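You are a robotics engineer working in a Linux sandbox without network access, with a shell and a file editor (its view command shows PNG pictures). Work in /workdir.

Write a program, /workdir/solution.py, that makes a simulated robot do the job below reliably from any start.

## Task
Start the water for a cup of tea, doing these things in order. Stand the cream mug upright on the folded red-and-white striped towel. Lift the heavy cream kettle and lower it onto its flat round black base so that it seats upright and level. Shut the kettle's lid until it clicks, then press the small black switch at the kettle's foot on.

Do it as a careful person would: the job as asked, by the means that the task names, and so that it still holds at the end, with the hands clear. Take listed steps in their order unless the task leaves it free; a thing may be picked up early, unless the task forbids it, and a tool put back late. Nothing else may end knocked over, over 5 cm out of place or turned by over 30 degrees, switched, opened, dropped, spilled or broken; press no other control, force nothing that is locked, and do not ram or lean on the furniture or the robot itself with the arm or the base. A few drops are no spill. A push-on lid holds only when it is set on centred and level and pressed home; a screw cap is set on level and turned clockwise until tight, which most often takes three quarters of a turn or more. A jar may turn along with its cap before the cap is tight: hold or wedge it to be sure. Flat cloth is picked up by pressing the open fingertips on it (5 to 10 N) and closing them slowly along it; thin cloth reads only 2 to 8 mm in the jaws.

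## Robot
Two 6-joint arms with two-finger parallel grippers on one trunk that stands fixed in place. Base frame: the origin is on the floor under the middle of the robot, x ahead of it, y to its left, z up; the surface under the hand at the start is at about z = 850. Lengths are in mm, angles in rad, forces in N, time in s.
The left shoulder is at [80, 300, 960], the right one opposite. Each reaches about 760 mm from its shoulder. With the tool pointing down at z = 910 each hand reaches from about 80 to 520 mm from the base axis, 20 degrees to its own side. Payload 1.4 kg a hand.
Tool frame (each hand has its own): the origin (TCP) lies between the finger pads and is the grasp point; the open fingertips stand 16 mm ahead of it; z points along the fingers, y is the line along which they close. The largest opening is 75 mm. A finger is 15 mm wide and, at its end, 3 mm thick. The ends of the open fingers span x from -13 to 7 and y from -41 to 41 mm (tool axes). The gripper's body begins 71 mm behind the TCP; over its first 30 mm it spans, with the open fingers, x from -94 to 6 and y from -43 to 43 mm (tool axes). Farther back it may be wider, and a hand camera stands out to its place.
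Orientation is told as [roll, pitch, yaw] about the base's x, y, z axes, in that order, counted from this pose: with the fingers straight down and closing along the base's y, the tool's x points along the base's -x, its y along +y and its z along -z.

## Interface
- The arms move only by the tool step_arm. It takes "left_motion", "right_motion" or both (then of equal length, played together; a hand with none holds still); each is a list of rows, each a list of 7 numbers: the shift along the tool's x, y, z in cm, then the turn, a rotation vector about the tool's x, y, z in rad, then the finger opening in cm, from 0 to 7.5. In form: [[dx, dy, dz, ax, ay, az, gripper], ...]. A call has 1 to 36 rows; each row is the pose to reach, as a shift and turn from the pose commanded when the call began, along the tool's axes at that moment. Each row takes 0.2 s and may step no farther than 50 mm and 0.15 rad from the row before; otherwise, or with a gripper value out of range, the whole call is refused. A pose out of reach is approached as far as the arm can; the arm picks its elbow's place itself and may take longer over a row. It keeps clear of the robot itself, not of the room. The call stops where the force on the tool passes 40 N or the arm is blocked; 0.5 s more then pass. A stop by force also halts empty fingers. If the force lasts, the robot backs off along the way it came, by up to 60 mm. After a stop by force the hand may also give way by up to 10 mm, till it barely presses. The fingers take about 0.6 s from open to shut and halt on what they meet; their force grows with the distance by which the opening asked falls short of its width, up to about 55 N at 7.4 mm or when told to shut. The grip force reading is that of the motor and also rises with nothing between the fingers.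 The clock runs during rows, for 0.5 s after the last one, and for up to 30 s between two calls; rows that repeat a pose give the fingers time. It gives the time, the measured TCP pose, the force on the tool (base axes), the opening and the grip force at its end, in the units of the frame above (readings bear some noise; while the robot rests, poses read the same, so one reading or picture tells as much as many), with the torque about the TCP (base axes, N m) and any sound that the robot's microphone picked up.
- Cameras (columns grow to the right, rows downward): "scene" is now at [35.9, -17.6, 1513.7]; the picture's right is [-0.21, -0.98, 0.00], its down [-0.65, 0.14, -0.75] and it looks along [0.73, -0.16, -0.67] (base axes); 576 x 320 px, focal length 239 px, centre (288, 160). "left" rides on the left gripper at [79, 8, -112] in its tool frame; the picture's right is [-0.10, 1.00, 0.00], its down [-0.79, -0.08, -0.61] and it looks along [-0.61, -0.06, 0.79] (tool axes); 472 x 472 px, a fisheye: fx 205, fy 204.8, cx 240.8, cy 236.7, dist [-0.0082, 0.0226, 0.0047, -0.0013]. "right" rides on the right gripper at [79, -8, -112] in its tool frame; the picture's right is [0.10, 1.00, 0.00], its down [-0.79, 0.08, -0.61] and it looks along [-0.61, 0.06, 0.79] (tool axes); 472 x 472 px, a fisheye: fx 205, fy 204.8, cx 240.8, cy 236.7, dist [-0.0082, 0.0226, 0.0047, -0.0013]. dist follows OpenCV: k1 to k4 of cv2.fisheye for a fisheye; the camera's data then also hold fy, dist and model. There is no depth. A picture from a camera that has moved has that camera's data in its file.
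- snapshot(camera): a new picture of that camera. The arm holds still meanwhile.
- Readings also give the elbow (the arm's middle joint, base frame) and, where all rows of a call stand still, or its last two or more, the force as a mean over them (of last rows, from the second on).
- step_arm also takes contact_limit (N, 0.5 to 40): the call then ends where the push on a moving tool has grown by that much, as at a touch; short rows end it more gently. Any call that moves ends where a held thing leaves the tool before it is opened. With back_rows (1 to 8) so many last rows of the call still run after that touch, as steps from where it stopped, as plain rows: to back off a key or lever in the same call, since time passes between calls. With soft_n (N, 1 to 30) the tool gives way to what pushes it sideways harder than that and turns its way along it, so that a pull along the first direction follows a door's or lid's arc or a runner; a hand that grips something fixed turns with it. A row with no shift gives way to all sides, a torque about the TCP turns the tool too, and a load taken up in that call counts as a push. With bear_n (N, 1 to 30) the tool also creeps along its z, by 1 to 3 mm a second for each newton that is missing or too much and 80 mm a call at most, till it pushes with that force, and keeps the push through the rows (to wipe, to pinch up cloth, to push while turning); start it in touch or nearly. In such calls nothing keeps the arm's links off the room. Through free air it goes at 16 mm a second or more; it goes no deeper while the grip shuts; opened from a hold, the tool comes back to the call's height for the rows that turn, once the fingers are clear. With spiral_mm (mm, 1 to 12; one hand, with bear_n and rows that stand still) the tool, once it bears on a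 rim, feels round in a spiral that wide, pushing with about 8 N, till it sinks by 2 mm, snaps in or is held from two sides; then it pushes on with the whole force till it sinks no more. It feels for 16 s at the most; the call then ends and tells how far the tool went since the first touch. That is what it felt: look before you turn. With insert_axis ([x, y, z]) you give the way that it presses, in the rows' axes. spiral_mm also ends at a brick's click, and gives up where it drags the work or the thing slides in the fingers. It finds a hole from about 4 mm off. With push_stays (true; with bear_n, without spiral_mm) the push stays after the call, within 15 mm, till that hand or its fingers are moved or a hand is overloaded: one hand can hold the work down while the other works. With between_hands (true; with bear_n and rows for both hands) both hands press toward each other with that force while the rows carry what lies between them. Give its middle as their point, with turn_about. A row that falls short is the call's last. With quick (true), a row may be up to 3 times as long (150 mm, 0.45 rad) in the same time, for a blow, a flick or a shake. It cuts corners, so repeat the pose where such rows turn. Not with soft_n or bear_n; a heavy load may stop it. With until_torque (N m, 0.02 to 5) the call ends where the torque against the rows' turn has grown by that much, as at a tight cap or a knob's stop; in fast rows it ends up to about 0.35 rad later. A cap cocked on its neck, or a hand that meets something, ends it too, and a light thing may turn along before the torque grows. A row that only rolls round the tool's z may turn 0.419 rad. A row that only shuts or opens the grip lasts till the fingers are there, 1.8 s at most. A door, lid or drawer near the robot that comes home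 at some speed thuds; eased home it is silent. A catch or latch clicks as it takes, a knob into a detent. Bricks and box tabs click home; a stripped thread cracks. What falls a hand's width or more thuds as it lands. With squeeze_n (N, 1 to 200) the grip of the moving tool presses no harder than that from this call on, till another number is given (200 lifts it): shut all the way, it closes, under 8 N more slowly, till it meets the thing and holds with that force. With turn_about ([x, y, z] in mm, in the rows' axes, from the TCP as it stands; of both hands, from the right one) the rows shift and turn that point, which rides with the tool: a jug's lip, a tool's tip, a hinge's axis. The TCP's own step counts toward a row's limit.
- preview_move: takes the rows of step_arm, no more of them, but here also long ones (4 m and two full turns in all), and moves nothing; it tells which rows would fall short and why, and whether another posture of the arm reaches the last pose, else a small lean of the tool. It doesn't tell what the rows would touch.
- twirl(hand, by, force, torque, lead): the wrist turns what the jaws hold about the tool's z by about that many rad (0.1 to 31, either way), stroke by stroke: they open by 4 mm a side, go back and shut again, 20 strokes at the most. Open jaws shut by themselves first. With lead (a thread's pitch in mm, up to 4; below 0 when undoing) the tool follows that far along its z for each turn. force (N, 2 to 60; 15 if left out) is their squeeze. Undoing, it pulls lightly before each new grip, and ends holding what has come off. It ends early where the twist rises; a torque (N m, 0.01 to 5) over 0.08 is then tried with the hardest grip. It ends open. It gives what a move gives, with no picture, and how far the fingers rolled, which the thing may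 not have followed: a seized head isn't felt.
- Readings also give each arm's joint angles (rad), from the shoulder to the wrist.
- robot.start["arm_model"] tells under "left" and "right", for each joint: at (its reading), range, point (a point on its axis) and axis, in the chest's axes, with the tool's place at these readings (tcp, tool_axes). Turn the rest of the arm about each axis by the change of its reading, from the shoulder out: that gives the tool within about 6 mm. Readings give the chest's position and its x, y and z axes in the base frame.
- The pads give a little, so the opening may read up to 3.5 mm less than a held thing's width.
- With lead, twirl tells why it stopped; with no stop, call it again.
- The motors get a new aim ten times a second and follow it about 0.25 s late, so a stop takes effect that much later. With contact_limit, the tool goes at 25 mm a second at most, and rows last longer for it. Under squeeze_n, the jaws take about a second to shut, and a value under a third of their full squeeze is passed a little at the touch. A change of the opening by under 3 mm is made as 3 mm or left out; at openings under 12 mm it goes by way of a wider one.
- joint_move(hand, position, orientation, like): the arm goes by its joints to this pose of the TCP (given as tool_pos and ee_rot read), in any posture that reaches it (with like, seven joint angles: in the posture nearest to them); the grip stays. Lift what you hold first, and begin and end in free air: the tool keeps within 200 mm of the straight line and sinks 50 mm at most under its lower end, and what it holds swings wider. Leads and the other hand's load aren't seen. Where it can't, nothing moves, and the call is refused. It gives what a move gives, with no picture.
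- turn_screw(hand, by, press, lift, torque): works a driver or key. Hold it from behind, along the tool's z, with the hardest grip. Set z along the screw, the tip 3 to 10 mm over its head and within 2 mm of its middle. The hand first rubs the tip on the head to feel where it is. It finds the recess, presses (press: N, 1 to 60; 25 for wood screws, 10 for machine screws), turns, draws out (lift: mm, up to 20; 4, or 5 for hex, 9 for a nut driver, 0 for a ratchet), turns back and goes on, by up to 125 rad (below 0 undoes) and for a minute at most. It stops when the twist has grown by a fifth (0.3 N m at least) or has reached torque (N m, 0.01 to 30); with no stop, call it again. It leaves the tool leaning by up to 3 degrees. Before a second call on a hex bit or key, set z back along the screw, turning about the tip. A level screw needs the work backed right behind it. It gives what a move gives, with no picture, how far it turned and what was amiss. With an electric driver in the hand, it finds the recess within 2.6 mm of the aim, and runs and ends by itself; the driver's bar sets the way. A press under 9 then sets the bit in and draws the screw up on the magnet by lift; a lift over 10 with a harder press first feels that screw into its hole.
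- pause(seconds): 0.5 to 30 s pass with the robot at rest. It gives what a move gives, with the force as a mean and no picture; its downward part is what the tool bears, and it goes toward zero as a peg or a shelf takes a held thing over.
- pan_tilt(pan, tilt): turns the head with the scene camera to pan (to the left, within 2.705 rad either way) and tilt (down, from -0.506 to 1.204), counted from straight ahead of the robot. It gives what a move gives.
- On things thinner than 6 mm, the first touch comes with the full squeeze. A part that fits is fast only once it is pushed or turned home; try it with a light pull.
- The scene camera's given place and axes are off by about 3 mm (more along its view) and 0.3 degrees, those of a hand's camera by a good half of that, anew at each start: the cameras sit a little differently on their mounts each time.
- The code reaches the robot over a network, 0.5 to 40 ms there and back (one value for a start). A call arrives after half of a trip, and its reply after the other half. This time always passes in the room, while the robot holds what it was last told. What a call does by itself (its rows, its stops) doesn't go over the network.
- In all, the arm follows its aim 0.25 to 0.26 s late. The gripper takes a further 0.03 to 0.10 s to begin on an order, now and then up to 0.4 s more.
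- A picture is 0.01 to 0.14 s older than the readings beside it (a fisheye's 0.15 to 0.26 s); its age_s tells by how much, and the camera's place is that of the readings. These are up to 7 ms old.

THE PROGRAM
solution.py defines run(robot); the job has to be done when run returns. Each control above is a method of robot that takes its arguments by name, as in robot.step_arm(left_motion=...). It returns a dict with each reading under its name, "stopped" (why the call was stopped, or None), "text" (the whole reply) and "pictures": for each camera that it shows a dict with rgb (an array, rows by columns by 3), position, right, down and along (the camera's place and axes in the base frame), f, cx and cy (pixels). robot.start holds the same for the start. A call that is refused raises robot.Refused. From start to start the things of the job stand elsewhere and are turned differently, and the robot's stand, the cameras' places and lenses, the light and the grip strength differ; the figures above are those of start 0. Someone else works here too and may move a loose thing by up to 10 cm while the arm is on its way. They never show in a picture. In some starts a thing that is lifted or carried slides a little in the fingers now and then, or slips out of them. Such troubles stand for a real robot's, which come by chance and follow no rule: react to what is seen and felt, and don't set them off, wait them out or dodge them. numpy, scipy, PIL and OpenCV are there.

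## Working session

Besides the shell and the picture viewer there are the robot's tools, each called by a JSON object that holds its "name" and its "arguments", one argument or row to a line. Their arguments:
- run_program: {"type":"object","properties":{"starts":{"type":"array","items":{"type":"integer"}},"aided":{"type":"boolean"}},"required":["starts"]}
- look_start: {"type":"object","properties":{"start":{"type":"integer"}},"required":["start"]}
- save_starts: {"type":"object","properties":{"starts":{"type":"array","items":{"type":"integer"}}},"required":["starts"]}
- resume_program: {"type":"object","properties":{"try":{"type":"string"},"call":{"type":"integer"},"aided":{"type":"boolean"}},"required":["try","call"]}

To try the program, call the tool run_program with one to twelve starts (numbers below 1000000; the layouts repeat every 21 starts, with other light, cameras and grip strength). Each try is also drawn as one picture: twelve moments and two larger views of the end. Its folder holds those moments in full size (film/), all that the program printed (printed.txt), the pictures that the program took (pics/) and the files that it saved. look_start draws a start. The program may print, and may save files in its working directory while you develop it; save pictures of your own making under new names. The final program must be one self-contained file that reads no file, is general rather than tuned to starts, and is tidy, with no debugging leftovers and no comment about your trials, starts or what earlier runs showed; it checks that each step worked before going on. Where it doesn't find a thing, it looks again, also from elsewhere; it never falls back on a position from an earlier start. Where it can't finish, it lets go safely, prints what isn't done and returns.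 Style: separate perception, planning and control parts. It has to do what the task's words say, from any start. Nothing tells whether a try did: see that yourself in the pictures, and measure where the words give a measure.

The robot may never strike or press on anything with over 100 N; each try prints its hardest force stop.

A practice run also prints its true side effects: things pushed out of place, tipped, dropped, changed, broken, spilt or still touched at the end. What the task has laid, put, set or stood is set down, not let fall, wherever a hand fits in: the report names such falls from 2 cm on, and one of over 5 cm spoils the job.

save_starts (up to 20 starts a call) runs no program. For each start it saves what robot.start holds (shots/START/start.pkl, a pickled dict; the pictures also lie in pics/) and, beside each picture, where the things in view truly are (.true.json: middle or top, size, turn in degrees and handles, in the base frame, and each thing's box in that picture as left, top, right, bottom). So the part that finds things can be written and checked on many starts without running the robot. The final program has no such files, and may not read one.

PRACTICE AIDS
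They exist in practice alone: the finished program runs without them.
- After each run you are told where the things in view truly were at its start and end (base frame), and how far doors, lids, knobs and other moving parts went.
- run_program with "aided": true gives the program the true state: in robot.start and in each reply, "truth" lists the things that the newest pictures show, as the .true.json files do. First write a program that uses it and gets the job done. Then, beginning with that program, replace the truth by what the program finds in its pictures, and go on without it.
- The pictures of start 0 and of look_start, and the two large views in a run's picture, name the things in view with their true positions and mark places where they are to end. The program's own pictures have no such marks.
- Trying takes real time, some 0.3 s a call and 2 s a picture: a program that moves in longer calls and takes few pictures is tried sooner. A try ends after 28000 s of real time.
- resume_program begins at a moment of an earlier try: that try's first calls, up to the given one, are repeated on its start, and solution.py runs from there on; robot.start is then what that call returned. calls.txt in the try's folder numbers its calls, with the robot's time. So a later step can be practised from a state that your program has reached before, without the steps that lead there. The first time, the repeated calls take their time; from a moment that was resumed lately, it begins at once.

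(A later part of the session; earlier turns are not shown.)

View /workdir/runs/023_start3/film.png

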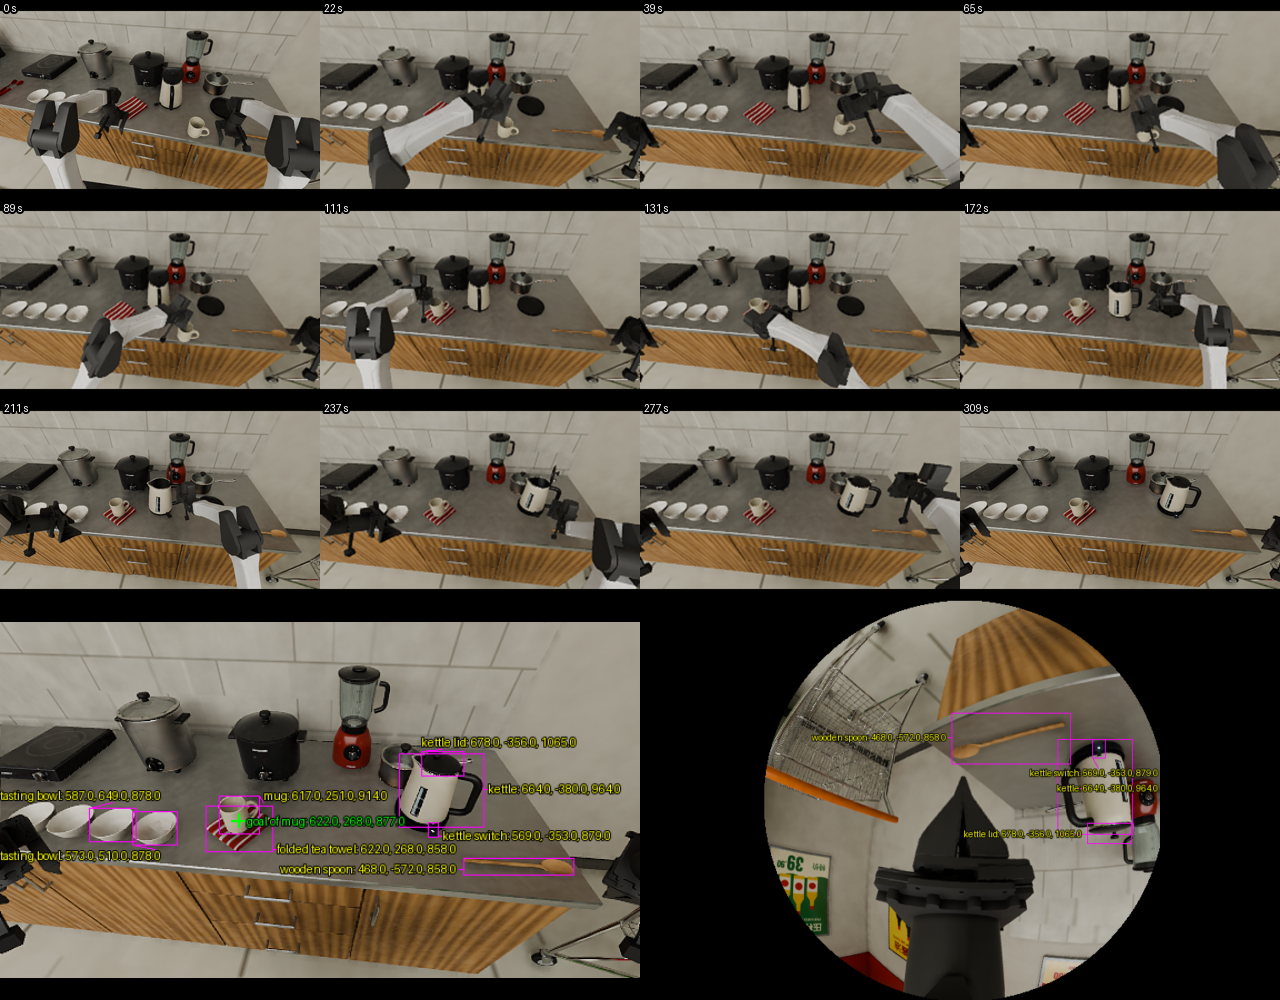

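```bash
cd /workdir && cat mk.sh && wc -l src/* && cat src/00_head* src/10_geometry* src/20_shapes*
```

```text
#!/bin/sh
cd /workdir; if [ "$1" = final ]; then cat src/*.py > solution.py; else cat src/*.py dev/spy.py > solution.py; fi; python3 -m py_compile solution.py
   22 src/00_head.py
  105 src/10_geometry.py
  279 src/20_shapes.py
  206 src/30_picture.py
  140 src/35_finding.py
   87 src/40_arm.py
  237 src/45_plans.py
  165 src/50_control.py
   86 src/55_view.py
  359 src/60_job.py
 1686 total
"""Start the water for tea: mug on the towel, kettle on its base, lid shut, switch on.

Parts: geometry, shapes, perception, planning, control, and the job itself.
Lengths are in mm, angles in rad, poses are 4 x 4 matrices in the robot's base frame.
"""
from typing import NamedTuple

import cv2
import numpy as np
from scipy.ndimage import map_coordinates
from scipy.spatial.transform import Rotation

COUNTER_Z = 850.0
DEG = np.pi / 180
X, Y, Z = np.eye(3)
FINGERS_DOWN = np.diag([-1.0, 1.0, -1.0])


class Trouble(Exception):
    """A step did not work out; the message says what was seen or felt."""


# ======================================================================== geometry

def unit(v):
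    return v / np.maximum(np.linalg.norm(v, axis=-1, keepdims=True), 1e-9)


def wrap(angle):
    return (angle + np.pi) % (2 * np.pi) - np.pi


def polar(radius, angle, z=0.0):
    return np.stack(np.broadcast_arrays(radius * np.cos(angle), radius * np.sin(angle), z), -1)


def bearing(v):
    return np.arctan2(v[..., 1], v[..., 0])


def turn(rotvec):
    return Rotation.from_rotvec(rotvec).as_matrix()


def rotvec(matrix):
    return Rotation.from_matrix(matrix).as_rotvec()


def make_pose(position=(0, 0, 0), rotation=np.eye(3)):
    pose = np.eye(4)
    pose[:3, :3], pose[:3, 3] = rotation, position
    return pose


def upright(x, y, z, yaw=0.0):
    return make_pose((x, y, z), turn(yaw * Z))


def aimed(position, heading, tilt, roll=0.0):
    """Tool pose with the fingers raised by tilt from straight down, toward heading."""
    return make_pose(position, turn(heading * Z) @ turn(-tilt * Y) @ FINGERS_DOWN @ turn(roll * Z))


def inverse(pose):
    return make_pose(-pose[:3, :3].T @ pose[:3, 3], pose[:3, :3].T)


def to_world(pose, points):
    return np.asarray(points, float) @ pose[:3, :3].T + pose[:3, 3]


def to_local(pose, points):
    return (points - pose[:3, 3]) @ pose[:3, :3]


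def shifted(pose, shift):
    return make_pose(pose[:3, 3] + shift, pose[:3, :3])


def displaced(pose, step, pivot=None):
    """The pose shifted by step[:3] and turned by step[3:] about the pivot (its origin if None)."""
    pivot = pose[:3, 3] if pivot is None else pivot
    spin = turn(step[3:])
    return make_pose(pivot + spin @ (pose[:3, 3] - pivot) + step[:3], spin @ pose[:3, :3])


def difference(start, end):
    """The step with which displaced() takes start to end."""
    return np.r_[end[:3, 3] - start[:3, 3], rotvec(end[:3, :3] @ start[:3, :3].T)]


def gap(start, end):
    """Distance and angle between two poses."""
    step = difference(start, end)
    return np.linalg.norm(step[:3]), np.linalg.norm(step[3:])


def between(start, end, stride, swing):
    """Poses along the straight way, at most stride and swing apart; the last one is end."""
    step = difference(start, end)
    count = max(1, int(np.ceil(max(np.linalg.norm(step[:3]) / stride, np.linalg.norm(step[3:]) / swing))))
    return [displaced(start, step * k / count) for k in range(1, count + 1)]


def yaw_of(pose):
    return bearing(pose[:3, 0])


def lean_of(pose):
    return np.arccos(np.clip(pose[2, 2], -1, 1))


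def distance_to_path(points, path):
    """Distance from each point to a polyline."""
    start, along = path[:-1], np.diff(path, axis=0)
    offset = points[..., None, :] - start
    share = np.clip((offset * along).sum(-1) / (along * along).sum(-1), 0, 1)
    return np.sqrt(((offset - share[..., None] * along) ** 2).sum(-1).min(-1))


def distance_to_drum(points, radius, bottom, top):
    """Signed distance to an upright cylinder round the z axis."""
    out = np.hypot(points[..., 0], points[..., 1]) - radius
    over = np.maximum(bottom - points[..., 2], points[..., 2] - top)
    return np.hypot(np.maximum(out, 0), np.maximum(over, 0)) + np.minimum(np.maximum(out, over), 0)


# ======================================================================== shapes
# A shape's origin is the middle of its underside; its x points to the handle.
# An outline is an array of rows: point, tangent, outward direction, and +1 or -1
# for an edge whose inner side is the brighter or the darker one.

BRIGHT, DARK = 1.0, -1.0


def edge_rows(points, tangents, outward, shade):
    points, tangents, outward = np.broadcast_arrays(points, tangents, outward)
    return np.c_[points, tangents, outward, np.full(len(points), shade)]


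def side_edges(profile, eye, count, shade):
    """The two flanks of a turned body whose profile lists (radius, height)."""
    z = np.linspace(profile[0, 1] + 2, profile[-1, 1] - 2, count)
    radius, below, above = (np.interp(z + dz, profile[:, 1], profile[:, 0]) for dz in (0, -2, 2))
    slope = (above - below) / 4
    half = np.arccos(np.clip((radius - slope * (z - eye[2])) / max(np.hypot(*eye[:2]), 1), -1, 1))
    return np.concatenate([edge_rows(polar(radius, a, z), polar(slope, a, 1.0), polar(1.0, a), shade)
                           for a in (bearing(eye) + half, bearing(eye) - half)])


def ring_edges(radius, z, eye, first, last, count, outward, shade):
    """Part of a level circle; the angles count from the side that faces the eye."""
    a = bearing(eye) + np.linspace(first, last, count)
    return edge_rows(polar(radius, a, z), polar(1.0, a + np.pi / 2), polar(outward[0], a, outward[1]), shade)


def tube_edges(path, radii, eye, shade):
    tangents = unit(np.gradient(path, axis=0))
    across = unit(np.cross(tangents, eye - path))
    offset = across * radii ** 2 / np.linalg.norm(across * radii, axis=1, keepdims=True)
    return np.concatenate([edge_rows(path + s * offset, tangents, s * across, shade) for s in (1, -1)])


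def line_edges(start, end, count, outward, shade):
    share = (np.arange(count)[:, None] + 0.5) / count
    return edge_rows(start + share * (end - start), unit(end - start), outward, shade)


def moved_edges(pose, rows):
    spin = pose[:3, :3].T
    return np.c_[to_world(pose, rows[:, :3]), rows[:, 3:6] @ spin, rows[:, 6:9] @ spin, rows[:, 9]]


def skin_of(profile):
    """Points all over a turned body."""
    return polar(profile[:, :1], np.arange(16) * np.pi / 8, profile[:, 1:]).reshape(-1, 3)


def in_handle_plane(points):
    return np.insert(np.array(points, float), 1, 0.0, axis=1)


class Mug:
    RADIUS, HEIGHT, SIZE, SHADE = 39.5, 95.0, 95.0, BRIGHT
    WEIGHT, MASS_CENTRE = 3.0, np.array([4.0, 0, 45])
    PROFILE = np.array([(38.0, 8), (38.7, 20), (39.5, 55), (40.0, 93)])
    HANDLE = in_handle_plane([(48, 80.5), (56, 80.5), (64, 76), (70, 67), (72.5, 56), (71.5, 44),
                              (66, 33), (58, 24), (49, 17.5)])

    def round_edges(self, eye):
        top = np.pi * (eye[2] > self.HEIGHT)
        return np.concatenate([side_edges(self.PROFILE, eye, 11, BRIGHT),
                               ring_edges(37.6, 2.0, eye, -65 * DEG, 65 * DEG, 14, (1, -1), BRIGHT),
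                               ring_edges(38.7, 94.5, eye, top - 68 * DEG, top + 68 * DEG, 14, (0.3, 1), BRIGHT)])

    def other_edges(self, eye):
        rows = tube_edges(self.HANDLE, np.array([4.5, 6.2, 4.5]), eye, BRIGHT)
        behind = rows[:, None, :3] + unit(rows[:, :3] - eye)[:, None] * np.arange(0, 90, 6)[:, None]
        return rows[self.body_distance(behind).min(1) > 2]

    def body_distance(self, points):
        return distance_to_drum(points, self.RADIUS - 1.5, 3, self.HEIGHT - 1.5)

    def distance(self, points):
        return np.minimum(self.body_distance(points), distance_to_path(points, self.HANDLE[::2]) - 5)

    def skin(self):
        return np.r_[skin_of(self.PROFILE), self.HANDLE + 5 * X]


class Base:
    RADIUS, HEIGHT, SIZE, SHADE = 88.5, 23.0, 95.0, DARK
    SEAT = 17.0

    def round_edges(self, eye):
        half = np.arccos(min(1.0, self.RADIUS / max(np.hypot(*eye[:2]), 1)))
        return np.concatenate([
            ring_edges(self.RADIUS, 0.0, eye, 0.1 - half, half - 0.1, 28, (1, -1), DARK),
            ring_edges(self.RADIUS, self.HEIGHT, eye, half + 0.1, 2 * np.pi - half - 0.1, 28, (1, 1), DARK),
            side_edges(np.array([(self.RADIUS, 0), (self.RADIUS, self.HEIGHT)]), eye, 3, DARK)])

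    def other_edges(self, eye):
        return np.zeros((0, 10))

    def distance(self, points):
        return distance_to_drum(points, self.RADIUS - 1, 1, self.HEIGHT - 1)


class Towel:
    RADIUS, HEIGHT, SIZE = 113.0, 17.0, 115.0
    SIDE, SEAT = 160.0, 17.0

    def distance(self, points):
        out = np.abs(points - self.HEIGHT / 2 * Z) - np.array([self.SIDE, self.SIDE, self.HEIGHT]) / 2
        return np.linalg.norm(np.maximum(out, 0), axis=-1) + np.minimum(out.max(-1), 0)


class Kettle:
    RADIUS, HEIGHT, SIZE, SHADE = 78.0, 196.0, 320.0, BRIGHT
    WEIGHT, MASS_CENTRE = 14.0, np.array([8.0, 0, 80])
    PROFILE = np.array([(78.2, 15), (77.9, 30), (73.8, 70), (68.5, 120), (63.7, 165), (60.4, 188)])
    HANDLE = in_handle_plane([
        (72, 177.3), (80, 178), (88, 178.6), (97, 178.6), (107, 175.5), (115, 169), (120, 160), (122.3, 149),
        (123, 139), (123.6, 129), (124.2, 119), (124.8, 109), (125.4, 99), (126, 89), (126.6, 78), (126.5, 66),
        (123, 55), (116, 47.5), (105, 43), (96, 40.3), (87, 37.6)])
    HANDLE_RADIUS = 11.0
    WINDOW_BEARING = -102 * DEG
    HINGE = np.array([62.0, 0, 199])
    LID_OPEN, LID_RADIUS, LID_MIDDLE, LID_LENGTH = 82 * DEG, 57.6, 59.6, 103.0
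    KNOB = np.array([-74.0, 0, 16])
    SWITCH_BEARING, SWITCH_TRAVEL = -60 * DEG, 14 * DEG
    PADDLE = np.array([42.0, 0, 0])

    def __init__(self, lid=LID_OPEN, switch=0.0):
        self.lid, self.switch = lid, switch

    def lid_frame(self):
        """Frame at the hinge in which the lid lies along -x, with its knob toward +z."""
        return make_pose(self.HINGE, turn(self.lid * Y))

    def switch_frame(self):
        """Frame at the switch's pivot in which its lever lies along +x."""
        return make_pose(polar(72.0, self.SWITCH_BEARING, 22.0), turn(self.SWITCH_BEARING * Z) @ turn(self.switch * Y))

    def radius_at(self, z):
        return np.interp(z, self.PROFILE[:, 1], self.PROFILE[:, 0])

    def round_edges(self, eye):
        parts = [side_edges(self.PROFILE, eye, 18, BRIGHT),
                 ring_edges(78.2, 15.0, eye, -62 * DEG, 62 * DEG, 22, (0, -1), BRIGHT),
                 ring_edges(77.2, 0.0, eye, -62 * DEG, 62 * DEG, 16, (1, -1), DARK)]
        if eye[2] > self.HEIGHT + 35:
            parts.append(ring_edges(56.5, self.HEIGHT, eye, -60 * DEG, 60 * DEG, 14, (1, 0), DARK))
        return np.concatenate(parts)

    def other_edges(self, eye):
        return np.concatenate([tube_edges(self.HANDLE, np.array([11.2, 10.5, 11.2]), eye, DARK),
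                               self.window_edges(eye), self.lid_edges(eye), self.switch_edges(eye)])

    def window_edges(self, eye):
        if unit(eye[:2] - polar(70.0, self.WINDOW_BEARING)[:2]) @ polar(1.0, self.WINDOW_BEARING)[:2] < 0.5:
            return np.zeros((0, 10))
        z = np.linspace(40, 138, 9)
        radius, parts = self.radius_at(z) + 1, []
        for side, end in ((1, 34.1), (-1, 143.9)):
            a = self.WINDOW_BEARING + side * 12.2 / radius
            parts.append(edge_rows(polar(radius, a, z), Z, polar(1.0, a + side * np.pi / 2), DARK))
            a = self.WINDOW_BEARING + np.array([-0.06, 0.06])
            parts.append(edge_rows(polar(self.radius_at(end) + 1, a, end), polar(1.0, a + np.pi / 2), -side * Z, DARK))
        return np.concatenate(parts)

    def lid_edges(self, eye):
        frame = self.lid_frame()
        view = unit(to_local(frame, eye) + self.LID_MIDDLE * X)
        if abs(view[2]) < 0.35 or self.lid < 20 * DEG:
            return np.zeros((0, 10))
        a = np.pi + DEG * np.r_[np.linspace(45, 140, 8), -np.linspace(45, 140, 8)]
        outward = polar(1.0, a)
        points = self.LID_RADIUS * outward - self.LID_MIDDLE * X
        points[:, 2] = -0.7 - 1.3 * np.sign(view[2] * (outward @ view))
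        front = -self.LID_LENGTH * X
        return moved_edges(frame, np.r_[edge_rows(points, polar(1.0, a + np.pi / 2), outward, DARK),
                                        line_edges(front - 25 * Y, front + 25 * Y, 5, -X, DARK)])

    def switch_edges(self, eye):
        frame = self.switch_frame()
        eye, parts = to_local(frame, eye), []
        for start, end, outward in (((30, 12.6), (51, 12.6), Y), ((30, -12.6), (51, -12.6), -Y),
                                    ((53.6, -10), (53.6, 10), X)):
            start, end = np.r_[start, 0.0], np.r_[end, 0.0]
            z = -3.7 if outward @ (eye - start) * eye[2] > 0 else 1.0
            parts.append(line_edges(start + z * Z, end + z * Z, 3, outward, DARK))
        return moved_edges(frame, np.concatenate(parts))

    def body_distance(self, points):
        return distance_to_drum(points, self.radius_at(points[..., 2]) - 1, 1, self.HEIGHT - 1)

    def handle_distance(self, points):
        return distance_to_path(points, self.HANDLE[[0, 3, 5, 7, 15, 17, 20]]) - self.HANDLE_RADIUS

    def lid_distance(self, points):
        points = to_local(self.lid_frame(), points)
        disc = np.maximum(distance_to_drum(points + self.LID_MIDDLE * X, self.LID_RADIUS - 1, -1, 1),
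                          -points[..., 0] - self.LID_LENGTH + 1)
        return np.minimum(disc, np.linalg.norm(points - self.KNOB, axis=-1) - 12)

    def knob_distance(self, points):
        return np.linalg.norm(to_local(self.lid_frame(), points) - self.KNOB, axis=-1) - 12

    def switch_distance(self, points):
        return distance_to_drum(to_local(self.switch_frame(), points) - self.PADDLE, 12.0, -3, 1)

    def distance(self, points):
        return np.minimum.reduce([self.body_distance(points), self.handle_distance(points),
                                  self.lid_distance(points), self.switch_distance(points)])

    def skin(self):
        return np.r_[skin_of(self.PROFILE[::2]), self.HANDLE[::3] + 11 * X, to_world(self.switch_frame(), [(54, 0, 0)])]


class Gripper:
    """The hand's solids in the tool frame; the opening is in mm."""
    TIP = np.array([7.0, 0, 16])  # the lowest edge of the shut fingers
    FINGER = np.array([(7, 0, 16), (-6, 0, 16), (7, 3, 16), (-6, 3, 16), (8, 0, -66), (8, 24, -58), (8, 24, -70),
                       (-56, 0, -44), (-56, 16, -48), (-66, 24, -70), (-66, 0, -70)], float)
    BODY = np.array([(x, y, z) for x in (-96, 8) for y in (-44, 44) for z in (-60, -88)], float)
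    MOTOR = np.concatenate([polar(31.0, np.arange(8) * np.pi / 4, z) - 44 * X for z in (-85.0, -200.0)])

    @classmethod
    def hulls(cls, opening):
        finger = cls.FINGER + Y * opening / 2
        return [finger, finger * (1, -1, 1), cls.BODY, cls.MOTOR]

    @classmethod
    def balls(cls, pose, opening):
        balls = np.r_[cls.finger_balls(opening), cls.body_balls()]
        return np.c_[to_world(pose, balls[:, :3]), balls[:, 3]]

    @staticmethod
    def finger_balls(opening):
        """Balls (centre, radius) that fill both fingers."""
        balls = [(x, opening / 2 + r, z, r) for z, r, xs in (
            (14, 2, (5, -4)), (4, 3, (4, -4, -13)), (-8, 4.5, (3, -10, -22)), (-21, 6, (2, -10, -22, -32)),
            (-36, 8, (0, -14, -28, -42)), (-56, 12, (-4, -22, -40, -58))) for x in xs]
        return np.r_[balls, np.array(balls) * (1, -1, 1, 1)]

    @staticmethod
    def body_balls():
        """Balls that fill the gripper's body, its motor and the camera on its stalk."""
        plate = [(x, y, -76, 15) for x in (-82, -57, -32, -7) for y in (-30, 0, 30)]
        motor = [(-44, 0, z, 32) for z in (-105, -135, -165)]
        stalk = [(x, 0, -122, 10) for x in (0, 18, 36, 54)]
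        return np.array(plate + motor + stalk + [(80, 0, -120, 22)], float)


class Thing:
    """A shape at a pose."""

    def __init__(self, name, shape, pose):
        self.name, self.shape, self.pose = name, shape, pose

    @property
    def position(self):
        return self.pose[:3, 3]

    def at(self, pose):
        return Thing(self.name, self.shape, pose)

    def outline(self, eye, round_only=False):
        eye = to_local(self.pose, eye)
        rows = self.shape.round_edges(eye)
        return moved_edges(self.pose, rows if round_only else np.r_[rows, self.shape.other_edges(eye)])

    def part(self, name):
        """The distance function of one part, such as "handle"."""
        return lambda points: getattr(self.shape, name + "_distance")(to_local(self.pose, points))

    def distance(self, points):
        """Signed distance of the points, exact only near the thing."""
        local = to_local(self.pose, points)
        result = distance_to_drum(local, min(self.shape.SIZE, 140.0), 0, self.shape.SIZE) + 1
        near = result < 60
        result[near] = self.shape.distance(local[near])
        return result
```

```bash
cd /workdir && cat src/50_control* src/55_view*
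```

```text
# ======================================================================== control

class Link:
    """The robot's calls, with the newest readings and the sounds heard since they were last asked for."""

    def __init__(self, robot):
        self.robot, self.readings, self.sounds = robot, dict(robot.start), []

    def call(self, name, **arguments):
        try:
            reply = getattr(self.robot, name)(**arguments)
        except self.robot.Refused as refusal:
            raise Trouble(f"the robot refused a call: {refusal}") from refusal
        self.readings.update(reply)
        self.sounds.append(str(reply.get("heard", "")))
        return reply

    def heard(self, sound):
        """Whether there was this sound since the last such question."""
        sounds, self.sounds = self.sounds, []
        return any(sound in text for text in sounds)

    def snapshot(self, camera):
        return self.call("snapshot", camera=camera)["pictures"][camera]


class Hand:
    """Moves one soft arm: leads its joints by their friction and their load, and corrects for what the camera saw."""
    FRICTION = np.array([0.15, 0.7, 0.7, 0.6, 0.25, 0.25]) * DEG

    def __init__(self, link, side):
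        self.link, self.side = link, side
        self.arm = ArmModel(link.readings, side)
        self.mount = inverse(self.read_pose) @ camera_pose(link.readings["pictures"][side])
        self.opening = min(self.width, 75.0)
        self.error = np.zeros(6)  # from the read pose to the true one, in axes that turn with the arm
        self.point = np.zeros(3)  # where the force acts, in the tool frame
        self.was_stopped = self.fell_short = False
        self.start_afresh(self.read_pose)

    def start_afresh(self, command):
        """Take the arm as unloaded and as commanded to this pose."""
        self.command, self.aimed_joints = command, self.arm.joints(command)
        self.force, self.direction = np.zeros(3), np.zeros(6)
        self.bias, self.friction = np.zeros(6), self.FRICTION

    def regain_command(self):
        """A stop leaves the commanded pose known only roughly; in free air, a move by the joints sets it anew."""
        pose, readings = self.read_pose, self.link.readings
        self.link.call("joint_move", hand=self.side, position=pose[:3, 3].tolist(),
                       orientation=list(readings[f"{self.side}_ee_rot"]), like=list(readings[f"{self.side}_joint angles"]))
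        self.was_stopped = self.fell_short = False
        self.start_afresh(pose)

    @property
    def width(self):
        return self.link.readings[f"{self.side}_width"]

    @property
    def read_pose(self):
        spin = Rotation.from_euler("xyz", self.link.readings[f"{self.side}_ee_rot"]).as_matrix()
        return make_pose(self.link.readings[f"{self.side}_tool_pos"], spin @ FINGERS_DOWN)

    @property
    def pose(self):
        return self.with_error(self.read_pose, 1)

    @property
    def aim(self):
        return self.with_error(self.arm.chain(self.aimed_joints)[0], 1)

    def arm_axes(self, pose):
        return turn(bearing(pose[:3, 3] - self.arm.foot) * Z)

    def with_error(self, pose, sign):
        return displaced(pose, sign * (self.error.reshape(2, 3) @ self.arm_axes(pose).T).ravel())

    def is_truly_at(self, pose):
        self.error = (difference(self.read_pose, pose).reshape(2, 3) @ self.arm_axes(pose)).ravel()

    def balls(self):
        return np.r_[Gripper.balls(self.pose, self.width), self.arm.link_balls(self.arm.joints(self.read_pose))]

    def obstacle(self):
        balls = self.balls()
        return lambda points: (np.linalg.norm(points[..., None, :] - balls[::3, :3], axis=-1) - balls[::3, 3]).min(-1) - 15

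    def follow(self, poses, stride=25.0, force=None):
        """Move through the poses, easing in and out, while the force that the hand exerts changes to the given one."""
        force = self.force if force is None else force
        path = [self.aim]
        for pose in poses:
            path += between(path[-1], pose, 15, 0.06)
        lengths = [max(distance, 250 * angle) + 1e-3 for distance, angle in map(gap, path, path[1:])]
        joints = self.arm.joints([self.with_error(pose, -1) for pose in path])
        count = 2 + int(max(sum(lengths) / stride, np.linalg.norm(force - self.force)))
        while True:
            share = np.sin(np.linspace(0, np.pi / 2, count + 1)[1:]) ** 2
            aims = np.stack([np.interp(share * sum(lengths), np.cumsum([0, *lengths]), j) for j in joints.T], -1)
            commands, direction = self.commands_for(aims, self.force + share[:, None] * (force - self.force))
            if max(max(d / 46, a / 0.14) for d, a in map(gap, commands, commands[1:])) < 1 or count > 400:
                break
            count += 1 + count // 4
        self.aimed_joints, self.force, self.direction = aims[-1], force, direction
        self.send(between(self.command, commands[0], 46, 0.14) + list(commands[1:]))

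    def commands_for(self, aims, forces):
        """The poses to command so that the joints come to these aims, and the way each joint last went."""
        direction, last, leads = self.direction, self.arm.joints(self.read_pose), []
        for aim in aims:
            moving = np.abs(aim - last) > 0.08 * DEG
            direction, last = np.where(moving, np.sign(aim - last), direction), np.where(moving, aim, last)
            leads.append(direction * self.friction)
        joints = aims + leads + self.bias + self.arm.deflection(aims, forces, self.point)
        return self.arm.chain(np.clip(joints, self.arm.ranges[:, 0] + DEG, self.arm.ranges[:, 1] - DEG))[0], direction

    def send(self, commands):
        for first in range(0, len(commands), 36):
            batch = commands[first:first + 36]
            rows = [np.r_[step[:3, 3] / 10, rotvec(step[:3, :3]), self.opening / 10].tolist()
                    for step in inverse(self.command) @ batch]
            reply = self.link.call("step_arm", **{f"{self.side}_motion": rows})
            self.command = batch[-1]
            if reply["stopped"]:
                self.was_stopped = True
                self.start_afresh(self.read_pose)
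                raise Trouble(f"the {self.side} arm was stopped: {reply['stopped']}")
            self.fell_short |= "out of reach" in reply["text"]

    def learn(self):
        """From how far the free arm rests off its aim: learn its load's weight, its friction and its bias."""
        miss = self.aimed_joints - self.arm.joints(self.read_pose)
        if self.force.any():
            sag = self.arm.deflection(self.aimed_joints, Z, self.point)
            extra = np.clip(0.8 * (sag @ miss) / (sag @ sag), -2, 2)
            self.force, miss = self.force + extra * Z, miss - extra * sag
        self.bias = np.clip(self.bias + 0.4 * miss, -1.5 * DEG, 1.5 * DEG)
        self.friction = np.clip(self.friction + 0.4 * miss * self.direction, 0.4 * self.FRICTION, 2 * self.FRICTION)

    def settle(self, pose, tolerance=3.0, stride=10.0):
        """Go to a pose in free air and keep correcting until the readings agree."""
        for _ in range(4):
            self.follow([pose], stride)
            distance, angle = gap(self.pose, pose)
            if max(distance, 130 * angle) < tolerance:
                return
            self.learn()

    def set_opening(self, opening):
        """The rows creep a little: in rows that only work the fingers, the robot may alter the commanded pose."""
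        self.opening = opening
        self.send([shifted(self.command, 0.15 * k * Z) for k in (1, 2, 3, 2, 1, 0)])

    def press(self, pose, way, forces):
        """Push with the fingertips at this pose, harder step by step, until something clicks."""
        self.point, clicked = Gripper.TIP, False
        for force in forces:
            self.follow([pose], 5.0, force * way)
            clicked = self.link.heard("click")
            if clicked or (self.pose[:3, 3] - pose[:3, 3]) @ way > 22:
                break
        self.follow([pose], 5.0, np.zeros(3))
        return clicked


class View:
    """What the cameras have shown of the things, kept up to date."""
    HEAD_TILT = 0.75

    def __init__(self, link, hands):
        self.link, self.hands, self.things = link, hands, {}
        self.overview = None  # the head's picture of the last survey

    def __getitem__(self, name):
        return self.things[name]

    def others(self, *names):
        return [thing for name, thing in self.things.items() if name not in names]

    def outlined(self, *left_out):
        return self.others("towel", *left_out)

    def head_picture(self):
        data = self.link.snapshot("scene")
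        picture = Picture(data, camera_pose(data), spread_of(0, 0, 0, 0))
        for hand in self.hands.values():
            picture.cover_balls(hand.balls() + (0, 0, 0, 8))
        return picture

    def hand_picture(self, hand, spread):
        data = self.link.snapshot(hand.side)
        picture = Picture(data, hand.pose @ hand.mount, spread, hand.pose[:3, 3])
        for hull in Gripper.hulls(hand.width):
            picture.cover(to_world(hand.pose, hull), 4)
        for other in self.hands.values():
            if other is not hand:
                picture.cover_balls(other.balls() + (0, 0, 0, 12))
        return picture

    def survey(self, picture):
        """Keep the things that the picture shows in their place or hides, and search it for the rest."""
        for name in SHAPES:
            if name in self.things and is_shown(picture, self[name], self.outlined(name), 0.7) is False:
                del self.things[name]
        for name in ("base", "towel", "kettle", "mug"):
            if name == "towel":
                found = find_towel([picture], self.outlined(), self.things.get(name))
            else:
                found = None if name in self.things else find_thing(picture, name, self.others(name))
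            if found:
                self.things[name] = found

    def align(self, hand, target=None, spread=spread_of(8, 11, 2.5, 2.5)):
        """Tell the hand where it truly is, from how its camera shows the standing things; None if that fails."""
        picture, known = self.hand_picture(hand, spread), self.outlined()
        things = [thing.at(thing.pose) for thing in known]
        priors = [mover.pose for mover in (*things, picture)]
        search_camera(picture, things)
        contours = contours_of(picture, things)
        shown = [k for k, contour in enumerate(contours) if len(contour) >= 12 and contour.support() > 0.35]
        fitted, hiders = [things[k] for k in shown], [t for k, t in enumerate(things) if k not in shown]
        if not fitted:
            return None
        spreads = [spread_of(2.5, 0, 0, 5) if t.name == target else spread_of(2, 0, 0, 2) for t in fitted]
        refine([picture], fitted, spreads, hiders, priors=[*(priors[k] for k in shown), priors[-1]])
        for thing in things:
            if thing.name == target:
                if not is_shown(picture, thing, [t for t in things if t is not thing], 0.55):
                    return None
                self[target].pose = thing.pose
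        hand.is_truly_at(picture.pose @ inverse(hand.mount))
        return picture

    def find_in_hand(self, hand, thing, spread):
        """Fit the held thing to the hand's own picture."""
        picture, prior = self.hand_picture(hand, spread_of(0, 0, 0, 0)), thing.pose
        search_thing([picture], thing, spread, 5.0)
        refine([picture], [thing], [spread], priors=[prior, picture.pose])
        return is_shown(picture, thing, least=0.5)

    def track(self, name, watcher):
        """Fit the kettle and its base to the head's picture and that of the watching hand; tell which are there."""
        pictures = [self.head_picture(), self.hand_picture(watcher, spread_of(1.5, 1.5, 0.25, 0.25))]
        thing, base, mug = self[name], self["base"], self["mug"]
        priors, spread = [mover.pose for mover in (thing, base, *pictures)], spread_of(9, 9, 2.5, 3)
        search_thing(pictures, thing, spread, 4.0, [base, mug])
        refine(pictures, [thing, base], [spread, spread_of(1.5, 0, 0, 0)], [mug], (3, 2, 2), priors)
        verdicts = [[is_shown(picture, t, self.outlined(t.name), 0.55) for picture in pictures] for t in (thing, base)]
        return pictures[0], any(verdicts[0]) and False not in verdicts[0], verdicts[1][0] is not False
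```

```bash
cd /workdir && cat src/60_job*
```

```text
# ======================================================================== the job

class Job:
    TRIES = 8

    def __init__(self, robot):
        self.link = Link(robot)
        self.hands = {side: Hand(self.link, side) for side in ("left", "right")}
        self.planners = {side: Planner(hand.arm) for side, hand in self.hands.items()}
        self.view = View(self.link, self.hands)
        self.held = None
        self.ways_out = {}  # for each hand that is close to a thing: the poses that take it clear
        self.lid_clicked = self.switched_on = False

    def run(self):
        steps = {"the mug stands on the towel": (self.mug_is_placed, self.place_mug),
                 "the kettle sits on its base": (self.kettle_is_seated, self.seat_kettle),
                 "the lid is shut": (lambda: self.lid_clicked, self.shut_lid),
                 "the switch is on": (lambda: self.switched_on, self.switch_on)}
        undone, tries = list(steps), dict.fromkeys(steps, 0)
        for side, hand in self.hands.items():
            position = hand.pose[:3, 3]
            self.ways_out[side] = [aimed(position + 130 * Z, self.planners[side].heading_to(position), 20 * DEG)]
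        while undone:
            try:
                self.stand_back()
                self.look_round()
                undone = [aim for aim, (is_done, _) in steps.items() if not is_done()]
                if undone and tries[undone[0]] < self.TRIES:
                    steps[undone[0]][1]()
            except Trouble as trouble:
                print(f"Trouble before {undone[0]}: {trouble}.")
            if undone:
                tries[undone[0]] += 1
                if tries[undone[0]] > self.TRIES:
                    print("Not done:", "; ".join(undone) + ".")
                    return
        print("Done:", "; ".join(steps) + ".")

    # ---- getting about

    def other(self, hand):
        return next(h for h in self.hands.values() if h is not hand)

    def obstacles(self, *left_out):
        return [thing.distance for thing in self.view.others(*left_out)]

    def travel(self, hand, pose, opening=None):
        opening = hand.opening if opening is None else opening
        route = self.planners[hand.side].route(hand.aim, pose, opening, [*self.obstacles(), self.other(hand).obstacle()])
        if route is None:
            raise Trouble(f"the {hand.side} hand has no clear way")
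        hand.opening = opening
        hand.follow(route)

    def rest(self):
        for side, hand in self.hands.items():
            pose = self.planners[side].rest_pose()
            if gap(hand.aim, pose)[0] > 40:
                self.travel(hand, pose)

    def stand_back(self):
        """Put down what is held, and take both hands clear of the things and out of the head's view."""
        if self.held:
            self.abandon()
        for hand in self.hands.values():
            self.withdraw(hand)
        self.rest()

    def withdraw(self, hand):
        if hand.force.any():
            hand.follow([hand.aim], force=np.zeros(3))
        way = self.ways_out.get(hand.side, [])
        while way:
            hand.follow([way.pop(0)], 6.0 if way else 15.0)
        if hand.was_stopped or hand.fell_short:
            hand.regain_command()

    def look_round(self):
        """Find all four things; look from elsewhere for those that are missing."""
        for pan, tilt in ((0, 0), (0.35, -0.1), (-0.35, 0.1)):
            if np.abs(np.subtract(self.link.readings["head pan, tilt"], (pan, View.HEAD_TILT + tilt))).max() > 0.02:
                self.link.call("pan_tilt", pan=pan, tilt=View.HEAD_TILT + tilt)
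            self.view.overview = self.view.head_picture()
            self.view.survey(self.view.overview)
            if len(self.view.things) == 4:
                return
        for hand in self.hands.values():
            self.travel(hand, self.planners[hand.side].watch_pose([np.array([650.0, 0, COUNTER_Z])]), 75.0)
            picture = self.view.align(hand) or self.view.hand_picture(hand, spread_of(0, 0, 0, 0))
            self.view.survey(picture)
            self.rest()
            if len(self.view.things) == 4:
                return
        raise Trouble("no picture shows the " + " or the ".join({*SUPPORTS, *SUPPORTS.values()} - {*self.view.things}))

    def approach(self, hand, name, stations, opening):
        """Go to each station (given in the thing's frame) in turn, and correct there by the hand's camera."""
        thing = self.view[name]
        self.travel(hand, thing.pose @ stations[0], opening)
        for k, station in enumerate(stations):
            if k:
                self.ways_out[hand.side] = list(thing.pose @ stations[k - 1::-1])
                hand.settle(thing.pose @ station, 4.0)
            spread = spread_of(4, 4, 1.2, 1.2) if k else spread_of(8, 11, 2.5, 2.5)
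            if not self.view.align(hand, name, spread):
                raise Trouble(f"the {hand.side} hand's camera doesn't show the {name} where it was")

    # ---- moving a thing

    def plan(self, name, goals, goal_costs):
        thing, view = self.view[name], self.view
        stopovers = stopovers_for(thing, view.others(name),
                                  lambda spot, radius: is_bare(view.overview, spot, radius, view.outlined()))
        move = plan_move(self.planners, thing, goals, goal_costs, stopovers, view.others(name))
        if move is None:
            raise Trouble(f"no hand can take the {name} to the {SUPPORTS[name]}")
        return move

    def take_hold(self, name, move):
        thing, hand, stations = self.view[name], self.hands[move.side], move.grip.stations
        self.approach(hand, name, stations[:2], move.grip.opening)
        hand.settle(thing.pose @ stations[1], 4.0)
        self.ways_out[hand.side] = list(thing.pose @ stations[1::-1])
        hand.settle(thing.pose @ stations[2], 3.5, 6.0)
        if not self.view.align(hand, name, spread_of(2.5, 2.5, 0.6, 0.8)):
            raise Trouble(f"the {name} is not between the fingers")
        if gap(hand.pose, thing.pose @ stations[2])[0] > 4:
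            hand.settle(thing.pose @ stations[2], 3.0, 6.0)
        hand.set_opening(0.0)
        self.held = Held(hand, thing, move.grip)
        self.check_hold(spread_of(4, 1, 0.5, 5))

    def lift(self):
        held = self.held
        hand, weight = held.hand, held.thing.shape.WEIGHT
        hand.point, held.lifted = to_world(held.in_hand, held.thing.shape.MASS_CENTRE), True
        hand.follow([hand.pose], force=0.8 * weight * Z)
        raised = shifted(upright(*held.thing.position, yaw_of(held.thing.pose)), (16 + 0.8 * weight) * Z)
        hand.follow([raised @ inverse(held.in_hand)], 3.0, weight * Z)
        hand.learn()
        self.bring(raised, 5.0)

    def slide(self, goal):
        """Drag the thing along the counter. The soft arm trails its aim, so it is sent on by as much."""
        hand = self.held.hand
        hand.point = np.zeros(3)
        hand.follow([hand.pose], force=0.25 * self.held.thing.shape.WEIGHT * Z)
        hand.follow(self.path_to(goal), 6.0)
        hand.follow([displaced(hand.aim, difference(hand.pose, hand.aim) * (1, 1, 0, 0, 0, 1))], 4.0)
        hand.follow([hand.pose], 4.0, np.zeros(3))

    def check_hold(self, spread=spread_of(3, 3, 2, 2.5)):
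        """Check that the thing is still in the fingers, and see how it sits there."""
        held = self.held
        held.thing.pose = held.hand.pose @ held.in_hand
        if not held.grip.widths[0] <= held.hand.width <= held.grip.widths[1]:
            raise Trouble(f"the fingers are {held.hand.width} mm apart, so they don't hold the {held.thing.name}")
        if self.view.find_in_hand(held.hand, held.thing, spread):
            held.in_hand = inverse(held.hand.pose) @ held.thing.pose
        held.thing.pose = held.hand.pose @ held.in_hand

    def bring(self, pose, tolerance):
        held = self.held
        held.hand.settle(pose @ inverse(held.in_hand), tolerance, 5.0)
        held.thing.pose = held.hand.pose @ held.in_hand

    def path_to(self, goal):
        held = self.held
        path = self.planners[held.hand.side].carry(held.thing, goal, held.in_hand, self.view.others(held.thing.name), held.lifted)
        if path is None:
            raise Trouble(f"there is no clear way for the {held.thing.name}")
        return path

    def carry(self, goal):
        path = self.path_to(goal)
        self.held.hand.follow(path, 12.0)
        self.bring(path[-1] @ self.held.in_hand, 5.0)

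    def set_down(self, goal):
        """Lower the thing until it bears, and hand its weight over."""
        held = self.held
        pose = shifted(goal, -4 * Z) @ inverse(held.in_hand)
        held.hand.follow([pose], 2.5)
        held.hand.follow([pose], force=np.zeros(3))
        held.thing.pose, held.lifted = goal, False

    def let_go(self):
        held, self.held = self.held, None
        hand, stations = held.hand, held.grip.stations
        hand.error, hand.bias, hand.friction = held.unloaded
        hand.follow([hand.pose], force=np.zeros(3))
        hand.set_opening(held.grip.opening)
        standing = hand.pose @ inverse(stations[2])
        self.ways_out[hand.side] = list(upright(*standing[:3, 3], yaw_of(standing)) @ stations[1::-1])
        self.withdraw(hand)

    def abandon(self):
        """Put the held thing back where it stood, if it still hangs in the fingers, and let go."""
        held = self.held
        try:
            if held.lifted and not held.hand.was_stopped:
                self.check_hold()
                self.carry(held.home)
                self.set_down(held.home)
        finally:
            self.let_go()

    # ---- the four steps

    def mug_is_placed(self):
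        return np.abs(to_local(self.view["towel"].pose, self.view["mug"].position)[:2]).max() < 34

    def place_mug(self):
        view, turns = self.view, np.arange(-90, 91, 15) * DEG
        goals = [upright(*view["towel"].position + Towel.SEAT * Z, yaw_of(view["mug"].pose) + turned) for turned in turns]
        move = self.plan("mug", goals, (turns / 1.5) ** 2)
        goal = move.goal
        self.take_hold("mug", move)
        self.lift()
        for _ in range(3):
            self.check_hold()
            self.carry(goal)
            if goal[2, 3] == COUNTER_Z:
                break
            pictures = [view.head_picture(), view.hand_picture(self.held.hand, spread_of(0, 0, 0, 0))]
            found = find_towel(pictures, view.outlined(), view["towel"])
            if found is None:
                raise Trouble("the towel is not seen under the mug")
            if np.linalg.norm(found.position - view["towel"].position) < 25:
                break
            view.things["towel"], goal = found, upright(*found.position[:2], goal[2, 3], yaw_of(goal))
        self.check_hold()
        self.bring(shifted(goal, 14 * Z), 4.0)
        self.set_down(goal)
        self.let_go()

    def kettle_is_seated(self):
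        kettle, base = self.view["kettle"], self.view["base"]
        return np.linalg.norm(kettle.position - base.position - Base.SEAT * Z) < 7.5

    def ease_of_working(self, kettle):
        """The cost of shutting the lid and pressing the switch, each with the better hand."""
        return sum(self.best_plan(plan, kettle)[0] for plan in (Planner.lid_push, Planner.switch_press))

    def best_plan(self, plan, kettle):
        plans = [(*found, self.hands[side]) for side, planner in self.planners.items()
                 if (found := plan(planner, kettle, self.obstacles("kettle")))]
        return min(plans, key=lambda found: found[0], default=(np.inf, None, None))

    def watch(self, hand):
        """Set this hand's camera to look at the kettle and the base from the side."""
        spots = [self.view[name].position for name in ("kettle", "base")]
        self.travel(hand, self.planners[hand.side].watch_pose(spots), 75.0)
        if not self.view.align(hand, "kettle"):
            raise Trouble(f"the {hand.side} hand's camera doesn't show the kettle where it was")

    def track_kettle(self):
        """See where the held kettle truly is, and whether the base is still there."""
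        held, view = self.held, self.view
        self.check_hold()
        picture, kettle_seen, base_seen = view.track("kettle", self.other(held.hand))
        if not kettle_seen:
            raise Trouble("the pictures don't show the kettle in the hand")
        held.hand.is_truly_at(held.thing.pose @ inverse(held.in_hand))
        if not base_seen:
            base = find_thing(picture, "base", view.others("base"))
            if base is None:
                raise Trouble("the base is no longer seen")
            view.things["base"] = base

    def hover(self, wanted, reach, lean):
        """Steer the hanging kettle by the pictures until it is level at the wanted pose, which may change."""
        for attempt in range(8):
            self.track_kettle()
            miss, leeway = difference(self.held.thing.pose, wanted()), 1 + attempt / 5
            if max(np.hypot(*miss[:2]) / reach, abs(miss[2]) / 6, np.hypot(*miss[3:5]) / lean) < leeway:
                return
            if np.hypot(*miss[:2]) > 30:
                self.carry(wanted())
            else:
                self.bring(wanted(), 0.7 * min(reach, 6))
        raise Trouble("the kettle doesn't hang where it should")

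    def seat_kettle(self):
        view, kettle = self.view, self.view["kettle"]

        def seat(yaw):
            return upright(*view["base"].position + Base.SEAT * Z, yaw)

        goals = [seat(yaw) for yaw in np.arange(-255, -44, 15) * DEG]
        move = self.plan("kettle", goals, [self.ease_of_working(kettle.at(goal)) / 2 for goal in goals])
        hand, goal = self.hands[move.side], move.goal
        if not move.lifted:
            self.take_hold("kettle", move)
            self.slide(goal)
            self.check_hold()
            self.let_go()
            kettle.pose = upright(*kettle.position[:2], COUNTER_Z, yaw_of(kettle.pose))
            return
        self.watch(self.other(hand))
        self.take_hold("kettle", move)
        self.lift()
        self.hover(lambda: shifted(self.held.home, 20 * Z), 12.0, 3 * DEG)
        self.hover(lambda: shifted(seat(yaw_of(goal)), 16 * Z), 2.5, 1.3 * DEG)
        goal = seat(yaw_of(goal))
        self.set_down(goal)
        self.let_go()
        view.track("kettle", self.other(hand))
        kettle.pose = upright(*kettle.position[:2], goal[2, 3], yaw_of(kettle.pose))

    def shut_lid(self):
        kettle = self.view["kettle"]
        _, path, hand = self.best_plan(Planner.lid_push, kettle)
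        if hand is None:
            raise Trouble("no hand reaches the lid")
        path = inverse(kettle.pose) @ path
        self.approach(hand, "kettle", path[:1], 0.0)
        hand.settle(kettle.pose @ path[1], 4.0)
        self.ways_out[hand.side] = list(kettle.pose @ path[[-1, 0]])
        self.link.heard("click")
        hand.follow(kettle.pose @ path[2:-2], 8.0)
        hand.settle(shifted(kettle.pose @ path[-2], 14 * Z), 3.0)
        kettle.shape.lid = 0.0
        self.lid_clicked = self.link.heard("click") or hand.press(kettle.pose @ path[-2], -Z, np.arange(2.0, 33, 2.5))
        self.withdraw(hand)
        if not self.lid_clicked:
            raise Trouble("the lid did not click")

    def switch_on(self):
        kettle = self.view["kettle"]
        _, path, hand = self.best_plan(Planner.switch_press, kettle)
        if hand is None:
            raise Trouble("no hand reaches the switch")
        path = inverse(kettle.pose) @ path
        self.approach(hand, "kettle", path[:3], 0.0)
        hand.settle(kettle.pose @ path[2], 2.0)
        self.link.heard("click")
        clicked = hand.press(kettle.pose @ path[3], -Z, np.r_[np.arange(1.0, 10), np.arange(10, 27, 2)])
        self.withdraw(hand)
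        kettle.shape.switch = Kettle.SWITCH_TRAVEL * clicked
        picture = self.view.align(hand, "kettle", spread_of(4, 4, 1.2, 1.2))
        self.switched_on = bool(picture) and lamp_is_lit(picture, kettle)
        if not self.switched_on:
            raise Trouble("the switch's lamp is not lit")


class Held:
    """A thing in a hand: how it sits there, where it came from, and how the hand was set before."""

    def __init__(self, hand, thing, grip):
        self.hand, self.thing, self.grip, self.home = hand, thing, grip, thing.pose
        self.lifted = False
        self.in_hand = inverse(hand.pose) @ thing.pose
        self.unloaded = hand.error, hand.bias, hand.friction


def run(robot):
    Job(robot).run()
```

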